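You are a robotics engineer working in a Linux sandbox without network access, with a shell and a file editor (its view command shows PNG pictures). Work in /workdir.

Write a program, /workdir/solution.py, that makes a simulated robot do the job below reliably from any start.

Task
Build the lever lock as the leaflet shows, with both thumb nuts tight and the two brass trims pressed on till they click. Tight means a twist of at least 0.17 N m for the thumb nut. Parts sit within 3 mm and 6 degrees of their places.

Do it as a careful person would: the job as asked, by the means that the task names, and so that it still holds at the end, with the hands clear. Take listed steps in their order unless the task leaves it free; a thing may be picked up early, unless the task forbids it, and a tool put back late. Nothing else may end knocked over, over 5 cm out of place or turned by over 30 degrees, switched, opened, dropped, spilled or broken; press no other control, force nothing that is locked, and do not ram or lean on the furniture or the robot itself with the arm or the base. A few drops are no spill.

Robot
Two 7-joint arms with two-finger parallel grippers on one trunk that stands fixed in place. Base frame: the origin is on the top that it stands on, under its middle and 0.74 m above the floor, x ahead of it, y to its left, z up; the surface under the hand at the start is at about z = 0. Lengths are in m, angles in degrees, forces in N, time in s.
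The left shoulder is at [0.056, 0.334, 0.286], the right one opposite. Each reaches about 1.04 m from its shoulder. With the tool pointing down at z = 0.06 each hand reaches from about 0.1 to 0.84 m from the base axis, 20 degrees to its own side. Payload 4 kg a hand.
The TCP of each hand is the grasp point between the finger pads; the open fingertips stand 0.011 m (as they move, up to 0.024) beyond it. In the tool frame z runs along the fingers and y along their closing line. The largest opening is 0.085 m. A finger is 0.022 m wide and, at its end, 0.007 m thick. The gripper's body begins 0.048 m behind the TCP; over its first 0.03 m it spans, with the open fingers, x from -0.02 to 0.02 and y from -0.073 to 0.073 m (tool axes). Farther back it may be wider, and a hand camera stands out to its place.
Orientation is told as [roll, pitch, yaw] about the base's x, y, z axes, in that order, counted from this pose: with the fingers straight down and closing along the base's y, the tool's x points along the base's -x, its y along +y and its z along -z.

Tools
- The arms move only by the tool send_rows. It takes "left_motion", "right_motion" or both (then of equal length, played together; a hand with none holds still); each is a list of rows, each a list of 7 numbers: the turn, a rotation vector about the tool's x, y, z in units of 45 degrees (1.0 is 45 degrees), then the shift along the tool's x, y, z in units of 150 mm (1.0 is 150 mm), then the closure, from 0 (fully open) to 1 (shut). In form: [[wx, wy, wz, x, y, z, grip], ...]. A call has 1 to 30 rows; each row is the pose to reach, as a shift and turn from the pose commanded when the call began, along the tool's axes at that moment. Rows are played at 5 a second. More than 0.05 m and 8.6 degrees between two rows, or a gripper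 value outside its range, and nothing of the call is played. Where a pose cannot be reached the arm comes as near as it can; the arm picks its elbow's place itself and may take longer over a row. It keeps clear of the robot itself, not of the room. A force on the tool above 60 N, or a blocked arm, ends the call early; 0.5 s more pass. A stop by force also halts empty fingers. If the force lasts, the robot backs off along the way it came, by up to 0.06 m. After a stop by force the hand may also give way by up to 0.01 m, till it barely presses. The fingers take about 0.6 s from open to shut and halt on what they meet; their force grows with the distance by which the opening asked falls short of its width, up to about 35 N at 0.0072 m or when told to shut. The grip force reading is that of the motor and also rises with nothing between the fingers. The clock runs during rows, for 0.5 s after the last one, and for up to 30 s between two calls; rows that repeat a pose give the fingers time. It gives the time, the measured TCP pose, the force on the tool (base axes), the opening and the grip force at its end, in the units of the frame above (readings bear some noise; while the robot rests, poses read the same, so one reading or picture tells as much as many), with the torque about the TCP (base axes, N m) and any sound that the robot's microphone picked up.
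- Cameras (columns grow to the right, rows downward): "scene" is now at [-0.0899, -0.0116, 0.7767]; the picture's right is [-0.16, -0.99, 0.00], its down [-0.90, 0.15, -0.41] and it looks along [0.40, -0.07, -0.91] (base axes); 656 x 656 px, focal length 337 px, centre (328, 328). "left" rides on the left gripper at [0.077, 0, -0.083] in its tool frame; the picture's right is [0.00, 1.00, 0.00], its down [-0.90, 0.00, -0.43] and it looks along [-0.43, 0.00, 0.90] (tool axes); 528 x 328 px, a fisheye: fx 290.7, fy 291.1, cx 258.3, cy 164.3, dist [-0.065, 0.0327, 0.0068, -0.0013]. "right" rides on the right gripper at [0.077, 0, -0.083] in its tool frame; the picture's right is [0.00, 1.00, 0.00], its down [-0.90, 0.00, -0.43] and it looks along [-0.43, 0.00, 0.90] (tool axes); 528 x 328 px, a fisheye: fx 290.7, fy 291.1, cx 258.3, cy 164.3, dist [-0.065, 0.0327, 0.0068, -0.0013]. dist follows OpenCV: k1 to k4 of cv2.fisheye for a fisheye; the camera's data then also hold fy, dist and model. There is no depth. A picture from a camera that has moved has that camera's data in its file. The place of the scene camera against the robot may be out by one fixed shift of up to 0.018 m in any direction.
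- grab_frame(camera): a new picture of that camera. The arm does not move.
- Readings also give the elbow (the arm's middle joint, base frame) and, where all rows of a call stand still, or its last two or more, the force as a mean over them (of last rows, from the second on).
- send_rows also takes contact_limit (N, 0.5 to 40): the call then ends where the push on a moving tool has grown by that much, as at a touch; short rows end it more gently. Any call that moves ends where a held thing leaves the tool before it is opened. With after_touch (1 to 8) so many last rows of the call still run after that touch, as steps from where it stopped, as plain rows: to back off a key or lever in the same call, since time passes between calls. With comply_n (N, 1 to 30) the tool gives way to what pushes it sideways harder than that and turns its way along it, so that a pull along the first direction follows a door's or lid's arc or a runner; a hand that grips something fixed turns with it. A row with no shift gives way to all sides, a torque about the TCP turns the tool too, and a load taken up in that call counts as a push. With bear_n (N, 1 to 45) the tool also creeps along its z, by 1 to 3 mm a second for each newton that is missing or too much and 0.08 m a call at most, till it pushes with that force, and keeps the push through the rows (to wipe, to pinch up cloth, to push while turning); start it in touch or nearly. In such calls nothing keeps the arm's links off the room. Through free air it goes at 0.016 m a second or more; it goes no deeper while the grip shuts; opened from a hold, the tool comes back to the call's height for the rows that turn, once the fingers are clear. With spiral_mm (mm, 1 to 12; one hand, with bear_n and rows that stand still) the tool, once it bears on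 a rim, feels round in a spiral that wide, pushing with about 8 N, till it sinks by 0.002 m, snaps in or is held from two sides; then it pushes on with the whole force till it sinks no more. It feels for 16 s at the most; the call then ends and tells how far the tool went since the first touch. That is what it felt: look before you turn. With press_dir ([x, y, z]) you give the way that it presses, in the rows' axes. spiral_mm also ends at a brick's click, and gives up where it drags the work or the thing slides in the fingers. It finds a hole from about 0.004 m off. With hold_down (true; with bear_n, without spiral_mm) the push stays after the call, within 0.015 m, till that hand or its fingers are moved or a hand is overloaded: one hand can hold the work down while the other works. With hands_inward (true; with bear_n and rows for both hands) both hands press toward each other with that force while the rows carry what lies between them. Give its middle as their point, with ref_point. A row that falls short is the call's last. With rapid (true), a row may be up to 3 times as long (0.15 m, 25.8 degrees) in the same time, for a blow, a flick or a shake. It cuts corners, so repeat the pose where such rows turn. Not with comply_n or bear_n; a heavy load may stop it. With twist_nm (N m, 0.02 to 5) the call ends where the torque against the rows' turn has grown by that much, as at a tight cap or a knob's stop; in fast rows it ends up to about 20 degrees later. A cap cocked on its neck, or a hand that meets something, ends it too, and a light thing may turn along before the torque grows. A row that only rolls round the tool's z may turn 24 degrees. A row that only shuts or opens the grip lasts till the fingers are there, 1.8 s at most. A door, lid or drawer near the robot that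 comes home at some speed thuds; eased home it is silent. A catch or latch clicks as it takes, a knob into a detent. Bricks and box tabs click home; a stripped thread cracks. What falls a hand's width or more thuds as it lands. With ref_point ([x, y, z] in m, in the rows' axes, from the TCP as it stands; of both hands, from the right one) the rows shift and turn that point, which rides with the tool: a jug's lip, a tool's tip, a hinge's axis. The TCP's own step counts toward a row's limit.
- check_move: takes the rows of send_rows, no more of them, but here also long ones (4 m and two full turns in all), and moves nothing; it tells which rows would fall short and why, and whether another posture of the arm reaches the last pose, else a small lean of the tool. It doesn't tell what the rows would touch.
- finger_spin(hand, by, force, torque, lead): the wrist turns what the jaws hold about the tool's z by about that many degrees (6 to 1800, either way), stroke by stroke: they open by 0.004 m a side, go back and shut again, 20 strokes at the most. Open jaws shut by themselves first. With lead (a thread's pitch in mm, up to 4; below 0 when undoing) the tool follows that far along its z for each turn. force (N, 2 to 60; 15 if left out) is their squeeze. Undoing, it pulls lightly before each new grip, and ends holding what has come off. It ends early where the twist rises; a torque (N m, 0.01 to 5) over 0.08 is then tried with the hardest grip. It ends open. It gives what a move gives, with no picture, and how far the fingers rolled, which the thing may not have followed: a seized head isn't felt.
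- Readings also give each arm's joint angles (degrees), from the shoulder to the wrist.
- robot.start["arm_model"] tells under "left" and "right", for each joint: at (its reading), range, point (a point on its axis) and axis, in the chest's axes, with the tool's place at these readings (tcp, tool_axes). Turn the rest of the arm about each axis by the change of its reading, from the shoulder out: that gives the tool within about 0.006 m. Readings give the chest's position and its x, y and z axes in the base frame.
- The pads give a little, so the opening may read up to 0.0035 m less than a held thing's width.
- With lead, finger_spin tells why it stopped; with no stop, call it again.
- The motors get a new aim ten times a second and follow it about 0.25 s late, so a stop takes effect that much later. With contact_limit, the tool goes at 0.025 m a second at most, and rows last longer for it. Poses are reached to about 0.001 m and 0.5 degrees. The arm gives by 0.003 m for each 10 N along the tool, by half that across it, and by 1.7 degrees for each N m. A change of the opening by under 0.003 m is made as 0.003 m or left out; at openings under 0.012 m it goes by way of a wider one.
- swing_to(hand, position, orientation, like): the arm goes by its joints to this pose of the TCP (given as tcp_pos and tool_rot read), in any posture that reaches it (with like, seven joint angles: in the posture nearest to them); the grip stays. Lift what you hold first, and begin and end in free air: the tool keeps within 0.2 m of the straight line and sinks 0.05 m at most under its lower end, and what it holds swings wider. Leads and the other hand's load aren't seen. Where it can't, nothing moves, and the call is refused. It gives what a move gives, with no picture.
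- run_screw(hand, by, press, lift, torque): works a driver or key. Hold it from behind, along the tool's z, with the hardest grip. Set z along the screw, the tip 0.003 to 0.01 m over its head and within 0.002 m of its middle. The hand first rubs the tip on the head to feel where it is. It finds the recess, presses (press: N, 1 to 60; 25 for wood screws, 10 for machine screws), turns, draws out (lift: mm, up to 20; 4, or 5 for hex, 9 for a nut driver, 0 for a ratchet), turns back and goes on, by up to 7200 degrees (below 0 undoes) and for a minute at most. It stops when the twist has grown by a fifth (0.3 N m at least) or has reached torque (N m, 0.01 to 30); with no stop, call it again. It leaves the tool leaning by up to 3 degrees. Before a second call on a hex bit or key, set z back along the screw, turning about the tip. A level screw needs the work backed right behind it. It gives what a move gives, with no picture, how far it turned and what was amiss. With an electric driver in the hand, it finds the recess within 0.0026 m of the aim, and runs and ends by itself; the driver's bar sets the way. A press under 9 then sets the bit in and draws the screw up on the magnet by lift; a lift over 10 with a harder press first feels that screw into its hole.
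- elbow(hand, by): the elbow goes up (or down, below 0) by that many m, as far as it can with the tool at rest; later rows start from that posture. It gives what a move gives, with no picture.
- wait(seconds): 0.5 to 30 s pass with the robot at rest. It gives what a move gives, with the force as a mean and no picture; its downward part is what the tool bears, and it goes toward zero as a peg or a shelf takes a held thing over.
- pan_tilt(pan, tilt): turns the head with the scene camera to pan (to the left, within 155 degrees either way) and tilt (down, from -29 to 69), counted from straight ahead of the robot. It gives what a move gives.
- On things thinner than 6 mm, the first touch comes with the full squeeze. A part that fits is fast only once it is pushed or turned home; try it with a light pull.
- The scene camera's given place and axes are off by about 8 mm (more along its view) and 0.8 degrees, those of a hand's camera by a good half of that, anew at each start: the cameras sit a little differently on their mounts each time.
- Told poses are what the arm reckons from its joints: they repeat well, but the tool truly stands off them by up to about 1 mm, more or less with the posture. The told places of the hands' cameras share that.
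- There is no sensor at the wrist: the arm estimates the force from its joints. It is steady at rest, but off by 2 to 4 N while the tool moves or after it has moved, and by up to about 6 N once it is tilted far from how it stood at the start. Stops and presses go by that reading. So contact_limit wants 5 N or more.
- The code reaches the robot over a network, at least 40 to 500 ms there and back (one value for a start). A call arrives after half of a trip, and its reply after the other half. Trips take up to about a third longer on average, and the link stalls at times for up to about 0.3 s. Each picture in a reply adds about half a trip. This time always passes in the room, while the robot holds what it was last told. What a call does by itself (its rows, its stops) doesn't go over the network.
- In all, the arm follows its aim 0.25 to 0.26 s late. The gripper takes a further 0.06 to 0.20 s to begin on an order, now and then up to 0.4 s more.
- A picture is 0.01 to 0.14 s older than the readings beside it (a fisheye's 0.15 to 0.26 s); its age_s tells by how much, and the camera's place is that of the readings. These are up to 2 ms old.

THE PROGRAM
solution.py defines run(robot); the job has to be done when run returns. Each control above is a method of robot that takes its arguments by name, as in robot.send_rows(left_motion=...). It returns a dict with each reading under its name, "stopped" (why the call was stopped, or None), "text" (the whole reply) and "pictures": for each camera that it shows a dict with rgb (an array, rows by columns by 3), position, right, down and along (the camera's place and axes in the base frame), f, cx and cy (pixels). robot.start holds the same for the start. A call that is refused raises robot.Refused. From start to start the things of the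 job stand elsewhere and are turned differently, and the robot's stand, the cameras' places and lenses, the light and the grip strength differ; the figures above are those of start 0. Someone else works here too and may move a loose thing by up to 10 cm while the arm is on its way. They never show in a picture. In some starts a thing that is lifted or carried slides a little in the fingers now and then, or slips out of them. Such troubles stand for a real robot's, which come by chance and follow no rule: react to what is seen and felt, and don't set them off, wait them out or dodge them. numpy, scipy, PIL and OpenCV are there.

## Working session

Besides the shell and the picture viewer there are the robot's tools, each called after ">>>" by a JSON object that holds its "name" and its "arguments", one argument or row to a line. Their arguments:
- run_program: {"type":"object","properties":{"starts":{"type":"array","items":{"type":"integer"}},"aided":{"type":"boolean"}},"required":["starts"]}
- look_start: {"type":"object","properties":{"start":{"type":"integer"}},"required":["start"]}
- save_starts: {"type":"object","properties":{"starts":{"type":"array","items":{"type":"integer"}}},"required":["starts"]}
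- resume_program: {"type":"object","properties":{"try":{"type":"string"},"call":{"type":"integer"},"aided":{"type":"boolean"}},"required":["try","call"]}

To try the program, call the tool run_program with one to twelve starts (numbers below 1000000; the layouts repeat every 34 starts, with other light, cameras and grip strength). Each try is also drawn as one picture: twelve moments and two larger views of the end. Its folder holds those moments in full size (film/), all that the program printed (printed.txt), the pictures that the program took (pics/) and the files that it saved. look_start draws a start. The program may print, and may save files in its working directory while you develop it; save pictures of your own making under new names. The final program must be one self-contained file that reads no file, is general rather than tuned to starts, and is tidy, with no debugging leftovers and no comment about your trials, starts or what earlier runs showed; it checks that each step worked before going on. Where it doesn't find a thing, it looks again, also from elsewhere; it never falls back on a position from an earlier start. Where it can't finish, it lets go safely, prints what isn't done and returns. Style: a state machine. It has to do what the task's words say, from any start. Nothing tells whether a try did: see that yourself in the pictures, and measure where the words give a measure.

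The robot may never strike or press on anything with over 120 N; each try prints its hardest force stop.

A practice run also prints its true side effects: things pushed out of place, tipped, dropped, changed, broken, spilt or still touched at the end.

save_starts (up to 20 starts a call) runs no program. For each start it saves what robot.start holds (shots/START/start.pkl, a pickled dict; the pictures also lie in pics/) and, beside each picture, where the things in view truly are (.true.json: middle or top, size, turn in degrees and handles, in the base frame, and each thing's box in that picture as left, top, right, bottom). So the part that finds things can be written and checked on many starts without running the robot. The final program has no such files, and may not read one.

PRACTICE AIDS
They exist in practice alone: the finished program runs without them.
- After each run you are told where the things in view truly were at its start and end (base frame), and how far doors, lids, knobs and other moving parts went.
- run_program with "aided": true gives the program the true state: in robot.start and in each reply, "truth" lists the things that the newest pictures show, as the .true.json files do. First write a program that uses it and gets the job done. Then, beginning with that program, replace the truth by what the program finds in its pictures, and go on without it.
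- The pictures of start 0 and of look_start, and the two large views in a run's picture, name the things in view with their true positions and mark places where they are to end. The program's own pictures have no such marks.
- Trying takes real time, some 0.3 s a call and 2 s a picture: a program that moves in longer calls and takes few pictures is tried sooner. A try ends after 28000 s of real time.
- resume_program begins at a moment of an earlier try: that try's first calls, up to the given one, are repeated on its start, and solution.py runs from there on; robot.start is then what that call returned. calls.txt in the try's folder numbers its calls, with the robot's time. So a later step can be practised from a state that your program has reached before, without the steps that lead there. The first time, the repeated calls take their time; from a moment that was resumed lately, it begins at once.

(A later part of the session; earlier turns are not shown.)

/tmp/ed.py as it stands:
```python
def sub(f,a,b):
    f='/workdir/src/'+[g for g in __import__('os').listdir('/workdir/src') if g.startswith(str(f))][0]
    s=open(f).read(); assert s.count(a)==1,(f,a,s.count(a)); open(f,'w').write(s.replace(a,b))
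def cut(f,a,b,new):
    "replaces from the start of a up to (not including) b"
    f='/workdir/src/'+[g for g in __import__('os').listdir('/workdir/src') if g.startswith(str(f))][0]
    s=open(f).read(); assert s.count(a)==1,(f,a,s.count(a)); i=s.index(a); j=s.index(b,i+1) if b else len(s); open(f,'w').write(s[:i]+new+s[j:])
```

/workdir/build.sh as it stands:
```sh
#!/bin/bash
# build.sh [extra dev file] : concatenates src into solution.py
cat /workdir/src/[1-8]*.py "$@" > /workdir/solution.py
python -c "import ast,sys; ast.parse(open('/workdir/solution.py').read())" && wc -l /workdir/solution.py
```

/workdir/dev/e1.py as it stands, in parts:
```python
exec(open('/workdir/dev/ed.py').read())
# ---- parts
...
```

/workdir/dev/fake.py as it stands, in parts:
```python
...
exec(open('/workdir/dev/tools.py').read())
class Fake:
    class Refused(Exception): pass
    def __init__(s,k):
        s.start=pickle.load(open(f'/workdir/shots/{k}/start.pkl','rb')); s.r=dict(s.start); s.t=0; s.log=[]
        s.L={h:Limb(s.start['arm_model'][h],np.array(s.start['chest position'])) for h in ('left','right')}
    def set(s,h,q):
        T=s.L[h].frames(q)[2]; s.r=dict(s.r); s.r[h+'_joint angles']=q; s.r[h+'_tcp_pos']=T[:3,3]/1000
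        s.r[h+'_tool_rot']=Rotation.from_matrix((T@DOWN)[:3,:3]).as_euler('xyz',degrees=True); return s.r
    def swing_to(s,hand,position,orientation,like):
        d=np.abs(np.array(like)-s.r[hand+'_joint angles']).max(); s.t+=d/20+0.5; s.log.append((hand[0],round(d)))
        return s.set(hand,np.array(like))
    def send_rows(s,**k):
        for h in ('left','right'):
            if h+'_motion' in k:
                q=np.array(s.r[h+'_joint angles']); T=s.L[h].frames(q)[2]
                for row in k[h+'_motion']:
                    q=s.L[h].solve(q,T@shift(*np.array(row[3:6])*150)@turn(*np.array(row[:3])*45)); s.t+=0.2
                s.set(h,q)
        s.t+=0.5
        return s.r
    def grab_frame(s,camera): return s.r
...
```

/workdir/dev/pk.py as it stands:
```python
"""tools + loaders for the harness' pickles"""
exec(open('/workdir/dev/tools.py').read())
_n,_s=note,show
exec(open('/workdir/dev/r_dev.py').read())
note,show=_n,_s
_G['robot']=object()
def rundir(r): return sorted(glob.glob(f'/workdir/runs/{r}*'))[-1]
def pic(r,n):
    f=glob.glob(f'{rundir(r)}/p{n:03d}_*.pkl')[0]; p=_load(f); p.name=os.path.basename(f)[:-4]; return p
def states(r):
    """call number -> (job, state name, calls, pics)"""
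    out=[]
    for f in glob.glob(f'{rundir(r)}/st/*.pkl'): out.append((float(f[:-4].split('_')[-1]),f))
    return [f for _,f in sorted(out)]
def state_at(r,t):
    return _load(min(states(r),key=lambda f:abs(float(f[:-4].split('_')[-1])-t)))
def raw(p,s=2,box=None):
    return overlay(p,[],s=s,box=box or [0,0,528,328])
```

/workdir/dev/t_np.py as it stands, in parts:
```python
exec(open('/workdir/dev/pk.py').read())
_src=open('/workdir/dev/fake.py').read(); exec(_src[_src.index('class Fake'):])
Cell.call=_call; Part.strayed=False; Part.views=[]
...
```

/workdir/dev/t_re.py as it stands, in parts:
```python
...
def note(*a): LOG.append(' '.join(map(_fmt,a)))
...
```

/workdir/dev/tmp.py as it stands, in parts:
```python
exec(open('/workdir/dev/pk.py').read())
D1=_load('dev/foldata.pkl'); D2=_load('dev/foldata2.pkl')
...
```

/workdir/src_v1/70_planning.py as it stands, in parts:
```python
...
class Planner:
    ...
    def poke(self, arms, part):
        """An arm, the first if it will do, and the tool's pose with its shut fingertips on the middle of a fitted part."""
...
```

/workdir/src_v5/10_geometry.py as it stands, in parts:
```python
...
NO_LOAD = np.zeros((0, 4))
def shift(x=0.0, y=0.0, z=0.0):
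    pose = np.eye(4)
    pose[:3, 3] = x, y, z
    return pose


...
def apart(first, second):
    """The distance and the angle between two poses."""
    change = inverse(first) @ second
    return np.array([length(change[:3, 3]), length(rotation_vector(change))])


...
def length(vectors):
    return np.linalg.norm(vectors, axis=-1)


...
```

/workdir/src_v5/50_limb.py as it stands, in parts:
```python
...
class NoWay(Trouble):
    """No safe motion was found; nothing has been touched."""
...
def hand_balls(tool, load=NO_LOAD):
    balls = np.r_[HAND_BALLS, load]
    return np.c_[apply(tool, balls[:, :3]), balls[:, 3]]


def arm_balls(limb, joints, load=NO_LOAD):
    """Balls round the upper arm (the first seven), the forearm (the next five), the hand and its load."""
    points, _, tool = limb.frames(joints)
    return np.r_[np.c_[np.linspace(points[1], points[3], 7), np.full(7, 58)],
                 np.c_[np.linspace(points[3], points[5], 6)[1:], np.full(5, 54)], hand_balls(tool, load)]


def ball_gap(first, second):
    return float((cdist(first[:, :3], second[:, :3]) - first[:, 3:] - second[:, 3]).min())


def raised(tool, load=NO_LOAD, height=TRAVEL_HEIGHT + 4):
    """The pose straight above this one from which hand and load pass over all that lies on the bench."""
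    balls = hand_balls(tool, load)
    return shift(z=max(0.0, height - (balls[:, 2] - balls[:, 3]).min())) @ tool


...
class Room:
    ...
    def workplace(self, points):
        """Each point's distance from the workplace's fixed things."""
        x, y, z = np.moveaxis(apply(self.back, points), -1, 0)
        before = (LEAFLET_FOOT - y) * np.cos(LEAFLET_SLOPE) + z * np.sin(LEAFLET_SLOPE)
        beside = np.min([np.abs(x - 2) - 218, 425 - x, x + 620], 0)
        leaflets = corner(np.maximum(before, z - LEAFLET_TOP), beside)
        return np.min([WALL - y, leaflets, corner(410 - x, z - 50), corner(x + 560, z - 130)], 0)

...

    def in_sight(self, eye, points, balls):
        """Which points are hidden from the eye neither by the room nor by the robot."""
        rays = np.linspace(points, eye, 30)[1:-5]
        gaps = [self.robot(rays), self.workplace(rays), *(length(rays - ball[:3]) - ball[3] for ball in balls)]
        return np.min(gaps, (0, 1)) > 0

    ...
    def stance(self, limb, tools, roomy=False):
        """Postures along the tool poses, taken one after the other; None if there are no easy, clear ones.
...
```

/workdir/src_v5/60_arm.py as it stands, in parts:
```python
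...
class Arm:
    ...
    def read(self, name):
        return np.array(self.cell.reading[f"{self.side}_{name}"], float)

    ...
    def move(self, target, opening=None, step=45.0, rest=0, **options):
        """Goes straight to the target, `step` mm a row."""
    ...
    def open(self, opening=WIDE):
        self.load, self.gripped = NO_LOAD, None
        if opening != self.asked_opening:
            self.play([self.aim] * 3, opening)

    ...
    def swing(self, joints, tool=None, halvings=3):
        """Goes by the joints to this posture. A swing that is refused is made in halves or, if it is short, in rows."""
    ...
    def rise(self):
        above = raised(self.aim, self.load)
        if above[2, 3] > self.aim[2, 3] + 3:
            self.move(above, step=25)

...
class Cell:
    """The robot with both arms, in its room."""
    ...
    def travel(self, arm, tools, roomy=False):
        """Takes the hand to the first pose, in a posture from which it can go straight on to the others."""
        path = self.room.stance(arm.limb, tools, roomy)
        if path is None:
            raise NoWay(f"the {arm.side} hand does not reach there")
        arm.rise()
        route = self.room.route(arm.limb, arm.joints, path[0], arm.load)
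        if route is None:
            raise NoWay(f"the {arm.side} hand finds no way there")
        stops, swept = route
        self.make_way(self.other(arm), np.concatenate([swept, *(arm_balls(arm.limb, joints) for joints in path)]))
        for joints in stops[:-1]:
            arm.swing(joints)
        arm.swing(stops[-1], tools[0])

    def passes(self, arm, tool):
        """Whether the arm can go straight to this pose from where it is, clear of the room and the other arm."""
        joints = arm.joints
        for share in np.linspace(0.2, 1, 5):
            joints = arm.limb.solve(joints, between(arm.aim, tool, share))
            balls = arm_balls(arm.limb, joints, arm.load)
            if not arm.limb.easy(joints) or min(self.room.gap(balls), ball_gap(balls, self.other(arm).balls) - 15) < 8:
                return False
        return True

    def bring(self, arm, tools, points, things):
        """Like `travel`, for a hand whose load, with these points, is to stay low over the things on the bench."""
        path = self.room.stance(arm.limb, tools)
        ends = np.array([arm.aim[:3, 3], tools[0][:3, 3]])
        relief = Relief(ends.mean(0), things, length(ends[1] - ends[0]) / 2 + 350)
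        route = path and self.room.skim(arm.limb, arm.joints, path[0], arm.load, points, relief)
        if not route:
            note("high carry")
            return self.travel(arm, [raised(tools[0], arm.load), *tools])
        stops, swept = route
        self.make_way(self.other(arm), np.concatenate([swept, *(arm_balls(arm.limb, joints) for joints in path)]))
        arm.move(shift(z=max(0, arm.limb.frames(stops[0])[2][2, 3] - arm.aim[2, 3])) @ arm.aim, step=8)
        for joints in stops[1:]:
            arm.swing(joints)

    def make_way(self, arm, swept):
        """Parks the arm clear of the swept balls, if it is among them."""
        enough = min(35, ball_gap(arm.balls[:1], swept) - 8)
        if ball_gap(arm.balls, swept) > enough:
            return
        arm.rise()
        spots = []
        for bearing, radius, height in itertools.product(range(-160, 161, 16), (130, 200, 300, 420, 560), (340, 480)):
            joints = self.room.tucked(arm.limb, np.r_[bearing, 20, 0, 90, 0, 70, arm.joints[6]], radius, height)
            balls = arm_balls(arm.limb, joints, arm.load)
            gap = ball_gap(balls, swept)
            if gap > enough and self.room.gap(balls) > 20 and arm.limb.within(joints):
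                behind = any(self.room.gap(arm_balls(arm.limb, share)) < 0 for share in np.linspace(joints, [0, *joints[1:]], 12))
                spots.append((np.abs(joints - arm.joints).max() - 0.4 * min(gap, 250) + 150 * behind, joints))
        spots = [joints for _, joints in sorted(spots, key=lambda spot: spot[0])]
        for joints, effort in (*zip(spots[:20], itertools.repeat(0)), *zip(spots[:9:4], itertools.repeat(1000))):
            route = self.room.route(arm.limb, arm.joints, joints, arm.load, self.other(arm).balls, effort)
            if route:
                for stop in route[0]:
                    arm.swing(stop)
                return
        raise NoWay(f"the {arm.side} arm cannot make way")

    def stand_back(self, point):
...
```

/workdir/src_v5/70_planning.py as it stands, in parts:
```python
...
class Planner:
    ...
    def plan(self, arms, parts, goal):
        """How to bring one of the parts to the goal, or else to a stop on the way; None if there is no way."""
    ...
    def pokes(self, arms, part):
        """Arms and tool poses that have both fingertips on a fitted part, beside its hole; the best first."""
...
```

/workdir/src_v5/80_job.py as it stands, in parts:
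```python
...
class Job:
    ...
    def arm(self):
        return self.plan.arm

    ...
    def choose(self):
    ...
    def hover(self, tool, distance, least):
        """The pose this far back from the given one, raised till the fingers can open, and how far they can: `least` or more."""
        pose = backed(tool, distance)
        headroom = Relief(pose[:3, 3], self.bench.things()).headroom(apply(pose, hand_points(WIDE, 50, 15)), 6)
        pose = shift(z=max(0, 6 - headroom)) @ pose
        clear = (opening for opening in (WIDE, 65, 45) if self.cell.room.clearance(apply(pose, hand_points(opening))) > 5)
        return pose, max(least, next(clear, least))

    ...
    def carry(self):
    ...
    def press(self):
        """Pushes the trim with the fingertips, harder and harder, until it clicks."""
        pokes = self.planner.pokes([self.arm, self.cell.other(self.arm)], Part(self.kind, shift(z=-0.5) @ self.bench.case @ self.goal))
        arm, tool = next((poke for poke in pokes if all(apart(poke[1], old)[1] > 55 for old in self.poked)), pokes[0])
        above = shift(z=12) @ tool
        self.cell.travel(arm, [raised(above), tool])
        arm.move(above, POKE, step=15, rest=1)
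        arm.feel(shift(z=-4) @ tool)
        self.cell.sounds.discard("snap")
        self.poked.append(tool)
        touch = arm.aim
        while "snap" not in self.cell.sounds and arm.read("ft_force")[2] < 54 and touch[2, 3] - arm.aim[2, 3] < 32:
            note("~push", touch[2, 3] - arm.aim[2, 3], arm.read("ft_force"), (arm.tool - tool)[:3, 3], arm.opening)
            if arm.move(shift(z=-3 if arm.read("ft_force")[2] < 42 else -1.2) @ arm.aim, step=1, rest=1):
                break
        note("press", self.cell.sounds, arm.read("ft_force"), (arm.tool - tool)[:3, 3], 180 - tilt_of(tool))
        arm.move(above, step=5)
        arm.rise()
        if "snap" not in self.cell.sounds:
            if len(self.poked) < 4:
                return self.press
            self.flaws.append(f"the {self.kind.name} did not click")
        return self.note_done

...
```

```bash
cd /workdir && cat dev/ed.py && python - <<'E'
exec(open('/workdir/dev/ed.py').read())
sub(50,'''    def in_sight(self, eye, points, balls):''','''    def aloft(self, tool, load):
        """The pose, this one or straight above it, from which the hand can swing off clear of the workplace."""
        for pose in (shift(z=z) @ tool for z in range(0, 201, 20)):
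            balls = hand_balls(pose, load)
            if (self.workplace(balls[:, :3]) - balls[:, 3]).min() > 12:
                return pose
        return tool

    def in_sight(self, eye, points, balls):''')
sub(60,'''        above = raised(self.aim, self.load)
        if above[2, 3]''','''        above = raised(self.aim, self.load)
        above = self.cell.room.aloft(above, self.load) if self.cell.room else above
        if above[2, 3]''')
cut(60,'''        path = self.room.stance(arm.limb, tools, roomy)
''','''    def passes(''','''        for first in self.room.aloft(tools[0], arm.load), tools[0]:
            if path := self.room.stance(arm.limb, [first, *tools], roomy):
                break
        else:
            raise NoWay(f"the {arm.side} hand does not reach there")
        arm.rise()
        stops = self.clear_route(arm, path)
        for joints in stops[:-1]:
            arm.swing(joints)
        arm.swing(stops[-1], first)
        if first[2, 3] > tools[0][2, 3]:
            arm.move(tools[0], step=15, contact_limit=12)

    def clear_route(self, arm, path):
        """Postures that lead the arm to the path's start. The other arm makes way, or else is passed where it stands."""
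        other, there = self.other(arm), np.concatenate([arm_balls(arm.limb, joints) for joints in path])
        route = self.room.route(arm.limb, arm.joints, path[0], arm.load)
        if route and self.make_way(other, np.r_[route[1], there]):
            return route[0]
        if self.make_way(other, there) or (self.make_way(arm, other.balls[4:] + (0, 0, 0, 60)) and self.make_way(other, there)):
            if route := self.room.route(arm.limb, arm.joints, path[0], arm.load, other.balls):
                return route[0]
        raise NoWay(f"the {arm.side} hand finds no way there")

''')
sub(60,'''        if not route:
            note("high carry")
            return self.travel(arm, [raised(tools[0], arm.load), *tools])
        stops, swept = route
        self.make_way(self.other(arm), np.concatenate([swept, *(arm_balls(arm.limb, joints) for joints in path)]))
''','''        if not route or not self.make_way(self.other(arm), np.concatenate([route[1], *(arm_balls(arm.limb, joints) for joints in path)])):
            note("high carry")
            return self.travel(arm, [raised(tools[0], arm.load), *tools])
        stops = route[0]
''')
sub(60,'''"""Parks the arm clear of the swept balls, if it is among them."""''','''"""Parks the arm clear of the swept balls, if it is among them; tells whether it is clear now."""''')
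sub(60,'''        if ball_gap(arm.balls, swept) > enough:
            return
''','''        if ball_gap(arm.balls, swept) > enough:
            return True
''')
sub(60,'''                    arm.swing(stop)
                return
        raise NoWay(f"the {arm.side} arm cannot make way")
''','''                    arm.swing(stop)
                return True
        return False
''')
sub(80,'''        arm, tool = next((poke for poke in pokes if all(apart(poke[1], old)[1] > 55 for old in self.poked)), pokes[0])''',
'''        arm, tool = next((poke for poke in pokes if all(apart(poke[1], old)[1] > 55 for old in self.poked[-3:])), pokes[0])''')
sub(80,'''arm.read("ft_force")[2] < 54 and''','''length(arm.read("ft_force")) < 53 and''')
sub(80,'''if arm.read("ft_force")[2] < 42 else''','''if length(arm.read("ft_force")) < 44 else''')
sub(80,'''if len(self.poked) < 4:''','''if len(self.poked) < 8:''')
E
sed -n '/def stand_back/,$p' src/60_arm.py
```

```text
def sub(f,a,b):
    f='/workdir/src/'+[g for g in __import__('os').listdir('/workdir/src') if g.startswith(str(f))][0]
    s=open(f).read(); assert s.count(a)==1,(f,a,s.count(a)); open(f,'w').write(s.replace(a,b))
def cut(f,a,b,new):
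    "replaces from the start of a up to (not including) b"
    f='/workdir/src/'+[g for g in __import__('os').listdir('/workdir/src') if g.startswith(str(f))][0]
    s=open(f).read(); assert s.count(a)==1,(f,a,s.count(a)); i=s.index(a); j=s.index(b,i+1) if b else len(s); open(f,'w').write(s[:i]+new+s[j:])
    def stand_back(self, point):
        """Takes each arm away from the point and from the other arm, as far as that can be done."""
        for arm in self.arms:
            with contextlib.suppress(NoWay):
                self.make_way(arm, np.r_[[[*point, 200]], self.other(arm).balls[4:] + (0, 0, 0, 60)])
```

```bash
cd /workdir && cat > dev/t_tangle.py <<'E'
exec(open('/workdir/dev/pk.py').read())
s=open('/workdir/dev/fake.py').read(); exec(s[s.index('class Fake'):])
def call(self,name,**k):
    r=dict(getattr(self.robot,name)(**k)); r.setdefault('text',''); r['stopped']=None; self.reading=r; return r
Cell.call=call; Arm.play=_play
for k in range(4):
    job,name,_,_=state_at('029_start285',1623)
    cell=job.cell; f=Fake(13); f.r=dict(cell.reading); f.L={a.side:a.limb for a in cell.arms}; cell.robot=f
    t0=time.time()
    try: print(job.carry(),f.log,'%.0fs'%(time.time()-t0))
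    except Trouble as e: print(e,f.log)
job,name,_,_=state_at('029_start279',51); print(name)
cell=job.cell; f=Fake(7); f.r=dict(cell.reading); f.L={a.side:a.limb for a in cell.arms}; cell.robot=f
job.choose(); take=job.plan.take; hover,op=job.hover(take.tool,45,take.opening); print(op,raised(hover)[:3,3],cell.room.aloft(raised(hover),NO_LOAD)[:3,3])
cell.travel(job.arm,[raised(hover),hover,take.tool]); print(f.log)
E
OMP_NUM_THREADS=1 python dev/t_tangle.py
```

```text
<bound method Job.align of <__main__.Job object at 0x7f1d192e02f0>> [('r', 20), ('r', 34), ('r', 46)] 4s
<bound method Job.align of <__main__.Job object at 0x7f1d1932d1d0>> [('r', 13), ('r', 68)] 10s
<bound method Job.align of <__main__.Job object at 0x7f1d1932ce10>> [('r', 36), ('r', 54), ('r', 62)] 21s
<bound method Job.align of <__main__.Job object at 0x7f1d17038050>> [('r', 45), ('r', 29), ('r', 43)] 5s
choose
17.3 [581.5  122.96 140.  ] [581.5  122.96 200.  ]
[('r', 39), ('l', 41), ('l', 41)]
```

```bash
cd /workdir && export OMP_NUM_THREADS=1 && (timeout 300 python dev/t_moves.py 7 0 > /tmp/mv_a.txt 2>&1 &) ; timeout 300 python dev/t_moves.py 13 > /tmp/mv_b.txt 2>&1; sleep 5; cat /tmp/mv_a.txt /tmp/mv_b.txt; grep -oh "heard: [a-z ,]*" runs/02[6-9]*/log.txt | sort | uniq -c; echo 3 > dev/every.txt; rm -rf src_v6; cp -r src src_v6; ./build.sh dev/r_dev.py dev/r_inj.py
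```

```text
7 33s hops 8.0 13 | 
0 58s hops 8.2 20 | 
13 121s hops 7.3 14 | latch bolt: high | snib: high | sleeve: high | round trim: approach the right hand finds no way there
      1 heard: pop
     65 heard: snap
      2 heard: thud
2924 /workdir/solution.py
```

```bash
cd /workdir && grep -B4 -A2 -e "heard: pop" -e "heard: thud" runs/02[6-9]*/log.txt | cut -c1-220
```

```text
runs/026_start148/log.txt-26 96s cpu 25.56
runs/026_start148/log.txt-26 96s >> choose 0
runs/026_start148/log.txt-26 96s plan spring left 7.72 True 0.00 0.00 0.42 6.09
runs/026_start148/log.txt-26 96s >> approach 0
runs/026_start148/log.txt:28 109s !! send_rows None ['heard: thud']
runs/026_start148/log.txt-29 109s close look 0.83 [-0.43 -0.67 -0.00] [-0.00 -0.00 -7.12]
runs/026_start148/log.txt-29 109s >> grasp 0
--
runs/027_start174/log.txt-845 1899s >> grasp 18
runs/027_start174/log.txt-848 1905s down [0.21 -0.15 -0.22] 41.60 41.70
runs/027_start174/log.txt-849 1907s closed 32.00 31.60 [6.50 -0.90 -2.10]
runs/027_start174/log.txt-850 1908s >> carry 18
runs/027_start174/log.txt:852 1911s !! swing_to None ['heard: pop']
runs/027_start174/log.txt-863 1929s >> align 18
runs/027_start174/log.txt-864 1929s held [0.86]
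--
runs/028_start237/log.txt-11 53s cpu 17.80
runs/028_start237/log.txt-11 53s >> choose 0
runs/028_start237/log.txt-11 53s plan spring left 7.30 True 0.00 0.00 0.00 6.09 12.80 0.00
runs/028_start237/log.txt-11 53s >> approach 0
runs/028_start237/log.txt:13 66s !! send_rows None ['heard: thud']
runs/028_start237/log.txt-14 66s close look 0.80 [1.04 -0.49 -0.00] [-0.00 0.00 0.30] 0
runs/028_start237/log.txt-14 66s >> grasp 0
```

>>> {"name": "run_program", "arguments": {
  "starts": [306,307,308,309,310,311,314,315,316,319]
}}

```text
start 306: the program ran to its end; ended at 691 s after 322 calls; force stops 0; side effects: none; picture: runs/030_start306/film.png
truly, at the start (base frame, m): latch bolt middle [0.24, 0.137, 0.009], turned 92.0 degrees; latch spring middle [0.387, -0.128, 0.007], turned -140.0 degrees; latch follower middle [0.075, 0.079, 0.011], turned 70.0 degrees; snib slide middle [0.507, 0.227, 0.01], turned -31.0 degrees; dead bolt middle [0.188, 0.255, 0.012], turned 172.0 degrees; red lever plate middle [0.481, -0.111, 0.018], turned -90.0 degrees; blue lever plate middle [0.425, -0.205, 0.018], turned -90.0 degrees; yellow lever plate middle [0.481, -0.017, 0.018], turned -90.0 degrees; green lever plate middle [0.425, -0.017, 0.018], turned -90.0 degrees; purple lever plate middle [0.425, -0.111, 0.018], turned -90.0 degrees; key barrel middle [0.16, -0.083, 0.011], turned 5.0 degrees; spacer sleeve middle [0.316, -0.475, 0.013], turned 48.0 degrees; spacer sleeve middle [0.217, -0.212, 0.013], turned 175.0 degrees; clear lock plate middle [0.224, -0.339, 0.009], turned 146.0 degrees; spindle knob middle [0.507, -0.376, 0.012], turned 145.0 degrees; lever key middle [0.452, -0.298, 0.044], turned -94.0 degrees
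truly, at the end (base frame, m): latch bolt middle [0.324, -0.078, 0.031], turned -90.0 degrees; latch spring middle [0.328, -0.161, 0.029], turned 91.0 degrees; latch follower middle [0.295, -0.135, 0.033], turned -86.0 degrees; snib slide middle [0.261, -0.186, 0.032], turned -89.0 degrees; dead bolt middle [0.285, -0.064, 0.034], turned -90.0 degrees; red lever plate middle [0.285, -0.083, 0.028], turned -90.0 degrees; blue lever plate middle [0.304, -0.08, 0.029], turned -90.0 degrees; yellow lever plate middle [0.481, -0.017, 0.018], turned -90.0 degrees; green lever plate middle [0.425, -0.017, 0.018], turned -90.0 degrees; purple lever plate middle [0.425, -0.111, 0.018], turned -90.0 degrees; key barrel middle [0.16, -0.083, 0.011], turned 5.0 degrees; spacer sleeve middle [0.316, -0.475, 0.013], turned 48.0 degrees; spacer sleeve middle [0.217, -0.212, 0.013], turned 175.0 degrees; clear lock plate middle [0.224, -0.339, 0.009], turned 146.0 degrees; spindle knob middle [0.507, -0.376, 0.012], turned 145.0 degrees; lever key middle [0.452, -0.298, 0.044], turned -94.0 degrees
spring: it slipped out of the left hand
latch bolt: it slipped out of the right hand
follower: it slipped out of the right hand
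blue lever: it slipped out of the left hand
blue lever: too many tries to find a way to take it
Not done: blue lever, yellow lever, green lever, purple lever, sleeve, sleeve, key barrel, clear plate, thumb nut, thumb nut, oval trim, round trim, key, knob

start 307: the simulator could not run this start; take another

start 308: the program ran to its end; ended at 1515 s after 677 calls; force stops 0; side effects: none; picture: runs/030_start308/film.png
truly, at the start (base frame, m): latch bolt middle [0.336, 0.681, 0.009], turned -82.0 degrees; latch spring middle [0.311, -0.039, 0.007], turned -52.0 degrees; latch follower middle [0.147, 0.608, 0.011], turned 153.0 degrees; snib slide middle [0.306, 0.585, 0.01], turned -100.0 degrees; dead bolt middle [0.244, 0.516, 0.012], turned -32.0 degrees; red lever plate middle [0.417, 0.334, 0.018], turned -89.0 degrees; blue lever plate middle [0.362, 0.239, 0.018], turned -89.0 degrees; yellow lever plate middle [0.415, 0.428, 0.018], turned -89.0 degrees; green lever plate middle [0.359, 0.427, 0.018], turned -89.0 degrees; purple lever plate middle [0.361, 0.333, 0.018], turned -89.0 degrees; key barrel middle [0.411, 0.689, 0.011], turned -50.0 degrees; spacer sleeve middle [0.2, 0.176, 0.013], turned -156.0 degrees; spacer sleeve middle [0.26, 0.237, 0.013], turned 113.0 degrees; clear lock plate middle [0.084, 0.167, 0.009], turned 1.0 degrees; spindle knob middle [0.503, 0.092, 0.034], turned -1.0 degrees; lever key middle [0.408, 0.144, 0.044], turned -84.0 degrees
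truly, at the end (base frame, m): latch bolt middle [0.274, 0.373, 0.031], turned -91.0 degrees; latch spring middle [0.278, 0.29, 0.029], turned -90.0 degrees; latch follower middle [0.245, 0.315, 0.033], turned -90.0 degrees; snib slide middle [0.211, 0.265, 0.032], turned -90.0 degrees; dead bolt middle [0.235, 0.385, 0.034], turned -90.0 degrees; red lever plate middle [0.235, 0.367, 0.028], turned -89.0 degrees; blue lever plate middle [0.234, 0.368, 0.032], turned -88.0 degrees; yellow lever plate middle [0.236, 0.368, 0.036], turned -90.0 degrees; green lever plate middle [0.236, 0.367, 0.04], turned -91.0 degrees; purple lever plate middle [0.236, 0.367, 0.044], turned -91.0 degrees; key barrel middle [0.411, 0.689, 0.011], turned -50.0 degrees; spacer sleeve middle [0.204, 0.384, 0.029], turned -89.0 degrees; spacer sleeve middle [0.26, 0.237, 0.013], turned 113.0 degrees; clear lock plate middle [0.084, 0.167, 0.009], turned 1.0 degrees; spindle knob middle [0.503, 0.092, 0.034], turned -1.0 degrees; lever key middle [0.408, 0.144, 0.044], turned -84.0 degrees
latch bolt: it slipped out of the left hand
dead bolt: it slipped out of the left hand
yellow lever: it slipped out of the left hand
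sleeve: it slipped out of the left hand
sleeve: too many tries to find a way to take it
Not done: sleeve, sleeve, key barrel, clear plate, thumb nut, thumb nut, oval trim, round trim, key, knob

start 309: the program ran to its end; ended at 1990 s after 886 calls; force stops 0; side effects: none; picture: runs/030_start309/film.png
truly, at the start (base frame, m): latch bolt middle [0.378, 0.769, 0.009], turned -12.0 degrees; latch spring middle [0.159, 0.392, 0.007], turned 168.0 degrees; latch follower middle [0.27, 0.686, 0.011], turned -130.0 degrees; snib slide middle [0.337, 0.631, 0.01], turned 43.0 degrees; dead bolt middle [0.057, 0.623, 0.012], turned -147.0 degrees; red lever plate middle [0.477, 0.372, 0.018], turned -97.0 degrees; blue lever plate middle [0.411, 0.285, 0.018], turned -97.0 degrees; yellow lever plate middle [0.488, 0.465, 0.018], turned -97.0 degrees; green lever plate middle [0.432, 0.472, 0.018], turned -97.0 degrees; purple lever plate middle [0.421, 0.378, 0.018], turned -97.0 degrees; key barrel middle [0.208, 0.538, 0.011], turned 68.0 degrees; spacer sleeve middle [0.319, 0.284, 0.013], turned -97.0 degrees; spacer sleeve middle [0.488, 0.157, 0.013], turned -5.0 degrees; clear lock plate middle [0.197, 0.105, 0.009], turned 1.0 degrees; spindle knob middle [0.597, 0.08, 0.034], turned 129.0 degrees; lever key middle [0.423, 0.183, 0.044], turned -86.0 degrees
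truly, at the end (base frame, m): latch bolt middle [0.324, 0.422, 0.031], turned -90.0 degrees; latch spring middle [0.328, 0.339, 0.029], turned 90.0 degrees; latch follower middle [0.294, 0.364, 0.033], turned -90.0 degrees; snib slide middle [0.261, 0.315, 0.032], turned -89.0 degrees; dead bolt middle [0.285, 0.436, 0.034], turned -90.0 degrees; green lever plate middle [0.286, 0.418, 0.04], turned -90.0 degrees; purple lever plate middle [0.285, 0.418, 0.044], turned -90.0 degrees; key barrel middle [0.259, 0.411, 0.033], turned -90.0 degrees; spacer sleeve middle [0.253, 0.446, 0.035], turned 6.0 degrees; clear lock plate middle [0.293, 0.389, 0.056], turned -90.0 degrees; spindle knob middle [0.284, 0.362, 0.059], turned 90.0 degrees; lever key middle [0.26, 0.412, 0.058], turned -89.0 degrees; thumb nut middle [0.305, 0.33, 0.058], turned 66.0 degrees; thumb nut middle [0.253, 0.446, 0.058], turned 124.0 degrees; knob rose middle [0.285, 0.361, 0.055], turned 166.0 degrees; keyhole shield middle [0.255, 0.411, 0.055], turned -87.0 degrees
spring: it slipped out of the left hand
follower: it slipped out of the left hand
blue lever: it slipped out of the left hand
purple lever: it slipped out of the left hand
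key barrel: it slipped out of the left hand
thumb nut: it slipped out of the left hand
key: it slipped out of the left hand
The lock is built.

start 310: the program ran to its end; ended at 1055 s after 503 calls; force stops 0; side effects: none; picture: runs/030_start310/film.png
truly, at the start (base frame, m): latch bolt middle [0.293, -0.191, 0.009], turned 6.0 degrees; latch spring middle [0.304, 0.064, 0.007], turned -159.0 degrees; latch follower middle [0.542, 0.033, 0.011], turned -46.0 degrees; snib slide middle [0.251, 0.049, 0.01], turned -152.0 degrees; dead bolt middle [0.055, 0.189, 0.012], turned 97.0 degrees; red lever plate middle [0.4, 0.183, 0.018], turned 0.0 degrees; blue lever plate middle [0.494, 0.127, 0.018], turned 0.0 degrees; yellow lever plate middle [0.306, 0.184, 0.018], turned 0.0 degrees; green lever plate middle [0.306, 0.128, 0.018], turned 0.0 degrees; purple lever plate middle [0.4, 0.127, 0.018], turned 0.0 degrees; key barrel middle [0.216, -0.048, 0.011], turned -64.0 degrees; spacer sleeve middle [0.694, 0.001, 0.013], turned 20.0 degrees; spacer sleeve middle [0.564, -0.04, 0.013], turned -8.0 degrees; clear lock plate middle [0.613, -0.169, 0.009], turned -135.0 degrees; spindle knob middle [0.693, 0.28, 0.034], turned -45.0 degrees; lever key middle [0.63, 0.165, 0.044], turned -1.0 degrees
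truly, at the end (base frame, m): latch bolt middle [0.378, 0.024, 0.031], turned 0.0 degrees; latch spring middle [0.46, 0.028, 0.029], turned -180.0 degrees; latch follower middle [0.435, -0.005, 0.033], turned 0.0 degrees; snib slide middle [0.485, -0.039, 0.032], turned 0.0 degrees; dead bolt middle [0.365, -0.016, 0.034], turned 0.0 degrees; red lever plate middle [0.382, -0.015, 0.028], turned 0.0 degrees; blue lever plate middle [0.383, -0.015, 0.032], turned 0.0 degrees; yellow lever plate middle [0.383, -0.015, 0.036], turned 0.0 degrees; green lever plate middle [0.367, 0.013, 0.033], turned 9.0 degrees; purple lever plate middle [0.4, 0.127, 0.018], turned 0.0 degrees; key barrel middle [0.216, -0.048, 0.011], turned -64.0 degrees; spacer sleeve middle [0.694, 0.001, 0.013], turned 20.0 degrees; spacer sleeve middle [0.564, -0.04, 0.013], turned -8.0 degrees; clear lock plate middle [0.613, -0.169, 0.009], turned -135.0 degrees; spindle knob middle [0.693, 0.28, 0.034], turned -45.0 degrees; lever key middle [0.63, 0.165, 0.044], turned -1.0 degrees
snib: it slipped out of the left hand
red lever: it slipped out of the left hand
red lever: it slipped out of the right hand
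yellow lever: the fingers did not close on it
green lever: it slipped out of the left hand
green lever: too many tries to find a way to take it
Not done: green lever, purple lever, sleeve, sleeve, key barrel, clear plate, thumb nut, thumb nut, oval trim, round trim, key, knob

start 311: the program ran to its end; ended at 2927 s after 1352 calls; force stops 1, the hardest at 60 N; side effects: none; picture: runs/030_start311/film.png
truly, at the start (base frame, m): latch bolt middle [0.539, 0.604, 0.009], turned 125.0 degrees; latch spring middle [0.473, 0.142, 0.007], turned -109.0 degrees; latch follower middle [0.288, 0.597, 0.011], turned -147.0 degrees; snib slide middle [0.346, 0.432, 0.01], turned 130.0 degrees; dead bolt middle [0.42, 0.53, 0.012], turned 92.0 degrees; red lever plate middle [0.479, 0.316, 0.018], turned -97.0 degrees; blue lever plate middle [0.411, 0.23, 0.018], turned -97.0 degrees; yellow lever plate middle [0.491, 0.409, 0.018], turned -97.0 degrees; green lever plate middle [0.435, 0.416, 0.018], turned -97.0 degrees; purple lever plate middle [0.423, 0.323, 0.018], turned -97.0 degrees; key barrel middle [0.322, 0.706, 0.011], turned -94.0 degrees; spacer sleeve middle [0.385, -0.067, 0.013], turned 64.0 degrees; spacer sleeve middle [0.265, 0.16, 0.013], turned -153.0 degrees; clear lock plate middle [0.219, -0.005, 0.009], turned 36.0 degrees; spindle knob middle [0.433, 0.001, 0.042], turned -36.0 degrees; lever key middle [0.484, 0.074, 0.044], turned -94.0 degrees
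truly, at the end (base frame, m): latch bolt middle [0.324, 0.322, 0.031], turned -90.0 degrees; latch spring middle [0.328, 0.24, 0.029], turned -90.0 degrees; latch follower middle [0.295, 0.265, 0.033], turned -88.0 degrees; snib slide middle [0.261, 0.215, 0.032], turned -90.0 degrees; dead bolt middle [0.285, 0.336, 0.034], turned -89.0 degrees; red lever plate middle [0.285, 0.317, 0.028], turned -90.0 degrees; blue lever plate middle [0.285, 0.317, 0.032], turned -90.0 degrees; yellow lever plate middle [0.285, 0.317, 0.036], turned -90.0 degrees; green lever plate middle [0.285, 0.317, 0.04], turned -90.0 degrees; purple lever plate middle [0.285, 0.318, 0.044], turned -90.0 degrees; key barrel middle [0.259, 0.312, 0.033], turned -90.0 degrees; spacer sleeve middle [0.253, 0.346, 0.035], turned 145.0 degrees; spacer sleeve middle [0.306, 0.23, 0.035], turned -136.0 degrees; clear lock plate middle [0.293, 0.29, 0.056], turned -90.0 degrees; spindle knob middle [0.285, 0.262, 0.059], turned -91.0 degrees; lever key middle [0.259, 0.312, 0.058], turned -90.0 degrees
latch bolt: it slipped out of the left hand
dead bolt: it slipped out of the left hand
yellow lever: it slipped out of the left hand
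yellow lever: the fingers did not close on it
yellow lever: the fingers did not close on it
yellow lever: the fingers did not close on it
sleeve: it slipped out of the right hand
clear plate: it slipped out of the right hand
thumb nut: the fingers met something beside it
oval trim: it slipped out of the left hand
knob: it slipped out of the right hand
knob: it does not go into its place
knob: it does not go into its place
The lock is built.

start 314: the program ran to its end; ended at 880 s after 464 calls; force stops 0; side effects: none; picture: runs/030_start314/film.png
truly, at the start (base frame, m): latch bolt middle [0.22, 0.523, 0.009], turned -175.0 degrees; latch spring middle [0.386, 0.359, 0.007], turned -79.0 degrees; latch follower middle [0.339, 0.461, 0.011], turned 19.0 degrees; snib slide middle [0.263, 0.446, 0.01], turned -177.0 degrees; dead bolt middle [0.39, 0.557, 0.012], turned -84.0 degrees; red lever plate middle [0.491, 0.279, 0.018], turned -91.0 degrees; blue lever plate middle [0.434, 0.185, 0.018], turned -91.0 degrees; yellow lever plate middle [0.492, 0.373, 0.018], turned -91.0 degrees; green lever plate middle [0.436, 0.373, 0.018], turned -91.0 degrees; purple lever plate middle [0.435, 0.279, 0.018], turned -91.0 degrees; key barrel middle [0.437, 0.455, 0.011], turned -69.0 degrees; spacer sleeve middle [0.45, -0.06, 0.013], turned 148.0 degrees; spacer sleeve middle [0.309, -0.052, 0.013], turned 174.0 degrees; clear lock plate middle [0.176, 0.007, 0.009], turned -12.0 degrees; spindle knob middle [0.293, 0.159, 0.034], turned -46.0 degrees; lever key middle [0.471, 0.075, 0.044], turned -89.0 degrees
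truly, at the end (base frame, m): latch bolt middle [0.324, 0.322, 0.031], turned -90.0 degrees; latch spring middle [0.328, 0.239, 0.029], turned -91.0 degrees; latch follower middle [0.295, 0.265, 0.033], turned -91.0 degrees; snib slide middle [0.261, 0.215, 0.032], turned -90.0 degrees; dead bolt middle [0.285, 0.335, 0.034], turned -90.0 degrees; red lever plate middle [0.285, 0.317, 0.028], turned -90.0 degrees; blue lever plate middle [0.285, 0.317, 0.032], turned -90.0 degrees; yellow lever plate middle [0.285, 0.318, 0.036], turned -92.0 degrees; green lever plate middle [0.285, 0.317, 0.04], turned -92.0 degrees; purple lever plate middle [0.285, 0.318, 0.044], turned -90.0 degrees; key barrel middle [0.437, 0.455, 0.011], turned -69.0 degrees; spacer sleeve middle [0.45, -0.06, 0.013], turned 148.0 degrees; spacer sleeve middle [0.308, 0.242, 0.029], turned 78.0 degrees; clear lock plate middle [0.176, 0.007, 0.009], turned -12.0 degrees; spindle knob middle [0.293, 0.159, 0.034], turned -46.0 degrees; thumb nut middle [0.188, 0.585, 0.007], turned 0.0 degrees
latch bolt: it slipped out of the left hand
dead bolt: it slipped out of the left hand
dead bolt: it slipped out of the left hand
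yellow lever: it slipped out of the left hand
sleeve: it slipped out of the right hand
sleeve: too many tries to find a way to take it
Not done: sleeve, sleeve, key barrel, clear plate, thumb nut, thumb nut, oval trim, round trim, key, knob

start 315: the program ran to its end; ended at 557 s after 204 calls; force stops 0; side effects: none; picture: runs/030_start315/film.png
truly, at the start (base frame, m): latch bolt middle [0.125, 0.114, 0.009], turned -12.0 degrees; latch spring middle [0.426, 0.216, 0.007], turned 0.0 degrees; latch follower middle [0.565, -0.097, 0.011], turned 152.0 degrees; snib slide middle [0.284, -0.12, 0.01], turned -29.0 degrees; dead bolt middle [0.211, -0.019, 0.012], turned -65.0 degrees; red lever plate middle [0.389, 0.176, 0.018], turned -1.0 degrees; blue lever plate middle [0.482, 0.119, 0.018], turned -1.0 degrees; yellow lever plate middle [0.295, 0.178, 0.018], turned -1.0 degrees; green lever plate middle [0.294, 0.122, 0.018], turned -1.0 degrees; purple lever plate middle [0.388, 0.12, 0.018], turned -1.0 degrees; key barrel middle [0.418, -0.125, 0.011], turned -61.0 degrees; spacer sleeve middle [0.714, 0.211, 0.013], turned 75.0 degrees; spacer sleeve middle [0.558, 0.018, 0.013], turned -164.0 degrees; clear lock plate middle [0.699, -0.132, 0.009], turned -170.0 degrees; spindle knob middle [0.679, 0.023, 0.034], turned -160.0 degrees; lever key middle [0.588, 0.176, 0.044], turned 9.0 degrees
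truly, at the end (base frame, m): latch bolt middle [0.377, 0.024, 0.031], turned 0.0 degrees; latch spring middle [0.459, 0.028, 0.029], turned 0.0 degrees; latch follower middle [0.448, 0.013, 0.037], turned -139.0 degrees; snib slide middle [0.484, -0.039, 0.032], turned 0.0 degrees; dead bolt middle [0.211, -0.019, 0.012], turned -65.0 degrees; red lever plate middle [0.389, 0.176, 0.018], turned -1.0 degrees; blue lever plate middle [0.482, 0.119, 0.018], turned -1.0 degrees; yellow lever plate middle [0.295, 0.178, 0.018], turned -1.0 degrees; green lever plate middle [0.294, 0.122, 0.018], turned -1.0 degrees; purple lever plate middle [0.388, 0.12, 0.018], turned -1.0 degrees; key barrel middle [0.418, -0.125, 0.011], turned -61.0 degrees; spacer sleeve middle [0.714, 0.211, 0.013], turned 75.0 degrees; spacer sleeve middle [0.558, 0.018, 0.013], turned -164.0 degrees; clear lock plate middle [0.699, -0.132, 0.009], turned -170.0 degrees; spindle knob middle [0.679, 0.023, 0.034], turned -160.0 degrees; lever key middle [0.588, 0.176, 0.044], turned 9.0 degrees
spring: it slipped out of the left hand
follower: it slipped out of the left hand
follower: too many tries to find it
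Not done: follower, dead bolt, red lever, blue lever, yellow lever, green lever, purple lever, sleeve, sleeve, key barrel, clear plate, thumb nut, thumb nut, oval trim, round trim, key, knob

start 316: the simulator could not run this start; take another

start 319: the program ran to its end; ended at 651 s after 283 calls; force stops 0; side effects: none; picture: runs/030_start319/film.png
truly, at the start (base frame, m): latch bolt middle [0.209, 0.486, 0.009], turned 153.0 degrees; latch spring middle [0.38, -0.025, 0.007], turned 22.0 degrees; latch follower middle [0.237, 0.301, 0.011], turned 171.0 degrees; snib slide middle [0.081, 0.237, 0.01], turned 114.0 degrees; dead bolt middle [0.349, 0.314, 0.012], turned -4.0 degrees; red lever plate middle [0.382, 0.129, 0.018], turned -90.0 degrees; blue lever plate middle [0.327, 0.035, 0.018], turned -90.0 degrees; yellow lever plate middle [0.382, 0.223, 0.018], turned -90.0 degrees; green lever plate middle [0.326, 0.223, 0.018], turned -90.0 degrees; purple lever plate middle [0.326, 0.129, 0.018], turned -90.0 degrees; key barrel middle [0.263, 0.363, 0.011], turned -67.0 degrees; spacer sleeve middle [0.021, 0.083, 0.013], turned -117.0 degrees; spacer sleeve middle [0.384, -0.092, 0.021], turned -43.0 degrees; clear lock plate middle [0.154, -0.175, 0.009], turned -90.0 degrees; spindle knob middle [0.476, -0.17, 0.034], turned -29.0 degrees; lever key middle [0.364, -0.121, 0.044], turned -90.0 degrees
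truly, at the end (base frame, m): latch bolt middle [0.224, 0.123, 0.031], turned -90.0 degrees; latch spring middle [0.228, 0.038, 0.035], turned -90.0 degrees; latch follower middle [0.195, 0.065, 0.033], turned -90.0 degrees; snib slide middle [0.162, 0.015, 0.032], turned -90.0 degrees; dead bolt middle [0.185, 0.136, 0.034], turned -90.0 degrees; red lever plate middle [0.213, 0.125, 0.033], turned -82.0 degrees; blue lever plate middle [0.327, 0.035, 0.018], turned -90.0 degrees; yellow lever plate middle [0.382, 0.223, 0.018], turned -90.0 degrees; green lever plate middle [0.326, 0.223, 0.018], turned -90.0 degrees; purple lever plate middle [0.326, 0.129, 0.018], turned -90.0 degrees; key barrel middle [0.263, 0.363, 0.011], turned -67.0 degrees; spacer sleeve middle [0.021, 0.083, 0.013], turned -117.0 degrees; spacer sleeve middle [0.384, -0.092, 0.021], turned -43.0 degrees; clear lock plate middle [0.154, -0.175, 0.009], turned -90.0 degrees; spindle knob middle [0.476, -0.17, 0.034], turned -29.0 degrees; lever key middle [0.364, -0.121, 0.044], turned -90.0 degrees
snib: it slipped out of the left hand
red lever: it slipped out of the right hand
red lever: too many tries to find a way to take it
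Not done: red lever, blue lever, yellow lever, green lever, purple lever, sleeve, sleeve, key barrel, clear plate, thumb nut, thumb nut, oval trim, round trim, key, knob
```

```bash
cd /workdir; grep -c EXCEPTION runs/030*/log.txt; for k in 306 308 310 314 315 319; do echo == $k; grep -v -e '>>' -e ' ~' -e ' scan ' runs/030_start$k/log.txt | tac | awk '{print} /INJECT/{exit}' | tac | cut -c1-170 | head -24; done
```

```text
runs/030_start306/log.txt:0
runs/030_start307/log.txt:0
runs/030_start308/log.txt:0
runs/030_start309/log.txt:0
runs/030_start310/log.txt:0
runs/030_start311/log.txt:0
runs/030_start314/log.txt:0
runs/030_start315/log.txt:0
runs/030_start316/log.txt:0
runs/030_start319/log.txt:0
== 306
289 599s INJECT blue lever case [-27.17 -8.62 74.72]
291 602s TROUBLE carry it slipped out of the left hand
300 616s sits 0.69 [0.13 -0.12 -0.39] [-0.01 -0.07 0.15]
300 616s sits 0.43 [0.01 -0.48 -0.07] [0.01 -0.02 0.11]
300 616s identify [0.17 0.53 0.46 0.40]
300 616s examined 0.53 [303.59 -79.79 29.98] [17.38 3.00 -18.99] 25.96 [17.41 25.98]
300 616s cpu 9.69
307 637s sits 0.48 [0.08 -0.35 -0.06] [0.06 -0.02 -0.19]
307 637s sits 0.67 [-0.19 -0.19 -0.20] [0.02 -0.05 -0.74]
307 637s identify [0.50 0.57]
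307 637s examined 0.57 [303.61 -79.83 29.89] [0.02 -0.04 -0.09] 24.37 [17.44 24.38]
314 653s sits 0.71 [-0.34 -0.08 -0.29] [0.01 -0.01 -0.46]
314 653s sits 0.45 [0.12 -0.69 -0.09] [0.03 -0.10 -0.64]
314 653s identify [0.58 0.61 0.61 0.61]
314 653s examined 0.61 [303.45 -79.67 29.82] [-0.16 0.16 -0.07] 26.72 [17.32 26.72]
314 653s cpu 10.06
321 682s sits 0.47 [0.11 -0.56 -0.09] [0.00 -0.09 -0.29]
321 682s sits 0.66 [-0.15 0.15 -0.22] [0.04 -0.04 -0.08]
321 682s identify [0.63 0.66]
321 682s examined 0.66 [303.37 -79.69 29.98] [-0.08 -0.02 0.16] 26.13 [17.22 26.13]
321 682s TROUBLE choose too many tries to find a way to take it
== 308
645 1443s INJECT sleeve mid [-34.47 -24.45 82.64]
647 1446s TROUBLE carry it slipped out of the left hand
655 1457s sits 0.55 [0.24 -0.13 0.02] [-0.01 0.01 0.03]
655 1457s sits 0.47 [0.80 0.05 0.07] [0.17 -0.08 -0.15]
655 1457s identify [0.12 0.72]
655 1457s examined 0.72 [204.66 384.76 29.57] [-14.53 9.49 -29.08] 90.00 [13.12 90.07]
662 1476s sits 0.42 [-0.02 -0.63 0.01] [-0.01 0.08 0.08]
662 1476s sits 0.39 [-0.33 -0.50 0.01] [0.01 0.06 0.03]
662 1476s identify [0.73 0.82]
662 1476s examined 0.82 [204.17 384.41 29.15] [-0.49 -0.35 -0.41] 90.00 [13.58 90.11]
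669 1493s sits 0.39 [-0.58 -0.35 0.04] [0.03 -0.26 -0.05]
669 1493s sits 0.41 [0.59 -0.15 0.05] [0.05 -0.08 -0.14]
669 1493s identify [0.76 0.82]
669 1493s examined 0.82 [204.21 384.62 29.28] [0.04 0.20 0.13] 89.80 [13.34 89.81]
676 1508s sits 0.41 [0.40 -0.42 0.04] [0.02 0.03 -0.04]
676 1508s sits 0.34 [-0.48 -1.20 0.00] [-0.12 0.06 0.08]
676 1508s identify [0.77 0.83]
676 1508s examined 0.83 [204.93 384.50 29.49] [0.72 -0.11 0.21] 90.00 [13.41 90.11]
676 1508s TROUBLE choose too many tries to find a way to take it
== 310
470 987s INJECT green lever mid [-41.74 27.94 70.68]
472 990s TROUBLE carry it slipped out of the left hand
481 1005s identify [0.26 0.49 0.82]
481 1005s examined 0.82 [367.20 13.82 33.62] [-0.70 -7.08 -8.79] 51.12 [33.47 51.93]
488 1021s identify [0.77 0.81]
488 1021s examined 0.81 [366.72 13.76 33.43] [-0.47 -0.06 -0.19] 48.85 [33.67 49.75]
495 1034s identify [0.74 0.79]
495 1034s examined 0.79 [366.84 13.81 33.60] [0.12 0.05 0.16] 128.71 [33.63 128.89]
502 1048s identify [0.72 0.76]
502 1048s examined 0.76 [366.87 13.68 33.61] [0.03 -0.13 0.02] 47.96 [33.50 48.91]
502 1048s TROUBLE choose too many tries to find a way to take it
== 314
428 816s INJECT sleeve mid [49.76 32.10 82.74]
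430 820s TROUBLE carry it slipped out of the right hand
439 834s identify [0.16 0.84]
439 834s examined 0.84 [307.81 241.73 29.31] [-17.92 1.94 -18.44] 89.91 [117.66 90.11]
447 848s identify [0.73 0.81]
447 848s examined 0.81 [308.14 241.65 29.02] [0.34 -0.09 -0.29] 89.98 [117.91 90.10]
455 862s identify [0.72 0.79]
455 862s examined 0.79 [308.05 241.47 29.72] [-0.09 -0.18 0.70] 89.93 [117.98 90.10]
463 875s identify [0.69 0.78]
463 875s examined 0.78 [307.75 241.37 29.27] [-0.29 -0.11 -0.45] 89.96 [117.96 89.97]
463 875s TROUBLE choose too many tries to find a way to take it
== 315
148 334s INJECT follower case [25.53 1.00 75.07]
150 338s TROUBLE carry it slipped out of the left hand
159 350s sits 0.47 [-0.24 0.50 -0.00] [-0.05 0.16 0.20]
159 350s sits 0.42 [-0.12 -0.03 0.00] [-0.04 0.02 0.49]
159 350s identify [0.17 0.50 0.33 0.37 0.31 0.34]
159 350s examined 0.50 [449.11 14.18 37.96] [16.17 20.50 1.44] 164.87 [26.20 175.49]
159 350s cpu 29.63
166 386s sits 0.47 [-0.53 -0.22 -0.00] [-0.01 0.09 -0.86]
166 386s sits 0.36 [-0.29 0.45 0.02] [0.01 0.04 -0.76]
166 386s identify [0.40 0.52 0.40 0.38 0.36 0.36]
166 386s examined 0.52 [448.89 13.78 37.95] [1.12 15.49 -4.62] 164.69 [25.75 174.93]
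166 386s cpu 21.64
173 413s sits 0.41 [-0.44 0.24 0.01] [0.04 0.00 -1.40]
173 413s sits 0.50 [-0.59 -0.13 0.07] [0.06 0.18 -1.46]
173 413s identify [0.30 0.47 0.40 0.32 0.38]
173 413s examined 0.47 [448.79 13.30 38.12] [-4.87 11.74 -2.93] 165.40 [25.36 176.92]
173 413s cpu 94.14
181 424s identify [0.24 0.36 0.43 0.31 0.42 0.27]
181 424s examined 0.43 [474.85 -17.31 42.30] [117.40 -54.49 -9.25] 65.63 [44.47 164.79]
181 424s cpu 19.30
188 458s identify [0.20 0.36 0.25 0.37 0.31 0.24]
188 458s examined 0.31 [477.19 -5.14 56.90] [8.38 -48.60 9.05] 95.25 [50.19 176.93]
188 458s cpu 19.49
195 493s identify [0.37 0.39 0.33 0.28 0.34]
== 319
250 580s INJECT red lever mid [-37.53 28.55 74.30]
252 584s TROUBLE carry it slipped out of the right hand
261 597s identify [0.18 0.75]
261 597s examined 0.75 [213.01 124.44 33.39] [-9.07 -2.49 -9.01] 45.41 [29.03 46.10]
268 612s sits 0.54 [-0.08 0.39 -0.03] [-0.02 -0.01 0.14]
268 612s sits 0.52 [-0.46 0.12 -0.00] [-0.07 0.02 1.92]
268 612s identify [0.70 0.76]
268 612s examined 0.76 [213.20 124.32 33.25] [0.20 -0.12 -0.14] 45.41 [29.16 46.00]
275 631s sits 0.48 [-0.25 0.02 -0.04] [-0.06 0.01 1.78]
275 631s sits 0.50 [-0.20 0.22 -0.05] [-0.01 0.02 -0.05]
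275 631s identify [0.66 0.71]
275 631s examined 0.71 [212.67 124.76 33.28] [-0.53 0.44 0.03] 45.15 [28.77 45.72]
282 644s sits 0.52 [-0.35 0.15 -0.05] [-0.04 0.01 -0.21]
282 644s sits 0.50 [-0.07 -0.31 -0.06] [-0.01 0.01 1.19]
282 644s identify [0.68 0.73]
282 644s examined 0.73 [213.11 124.30 33.44] [0.44 -0.46 0.16] 45.37 [29.10 45.96]
282 644s TROUBLE choose too many tries to find a way to take it
```

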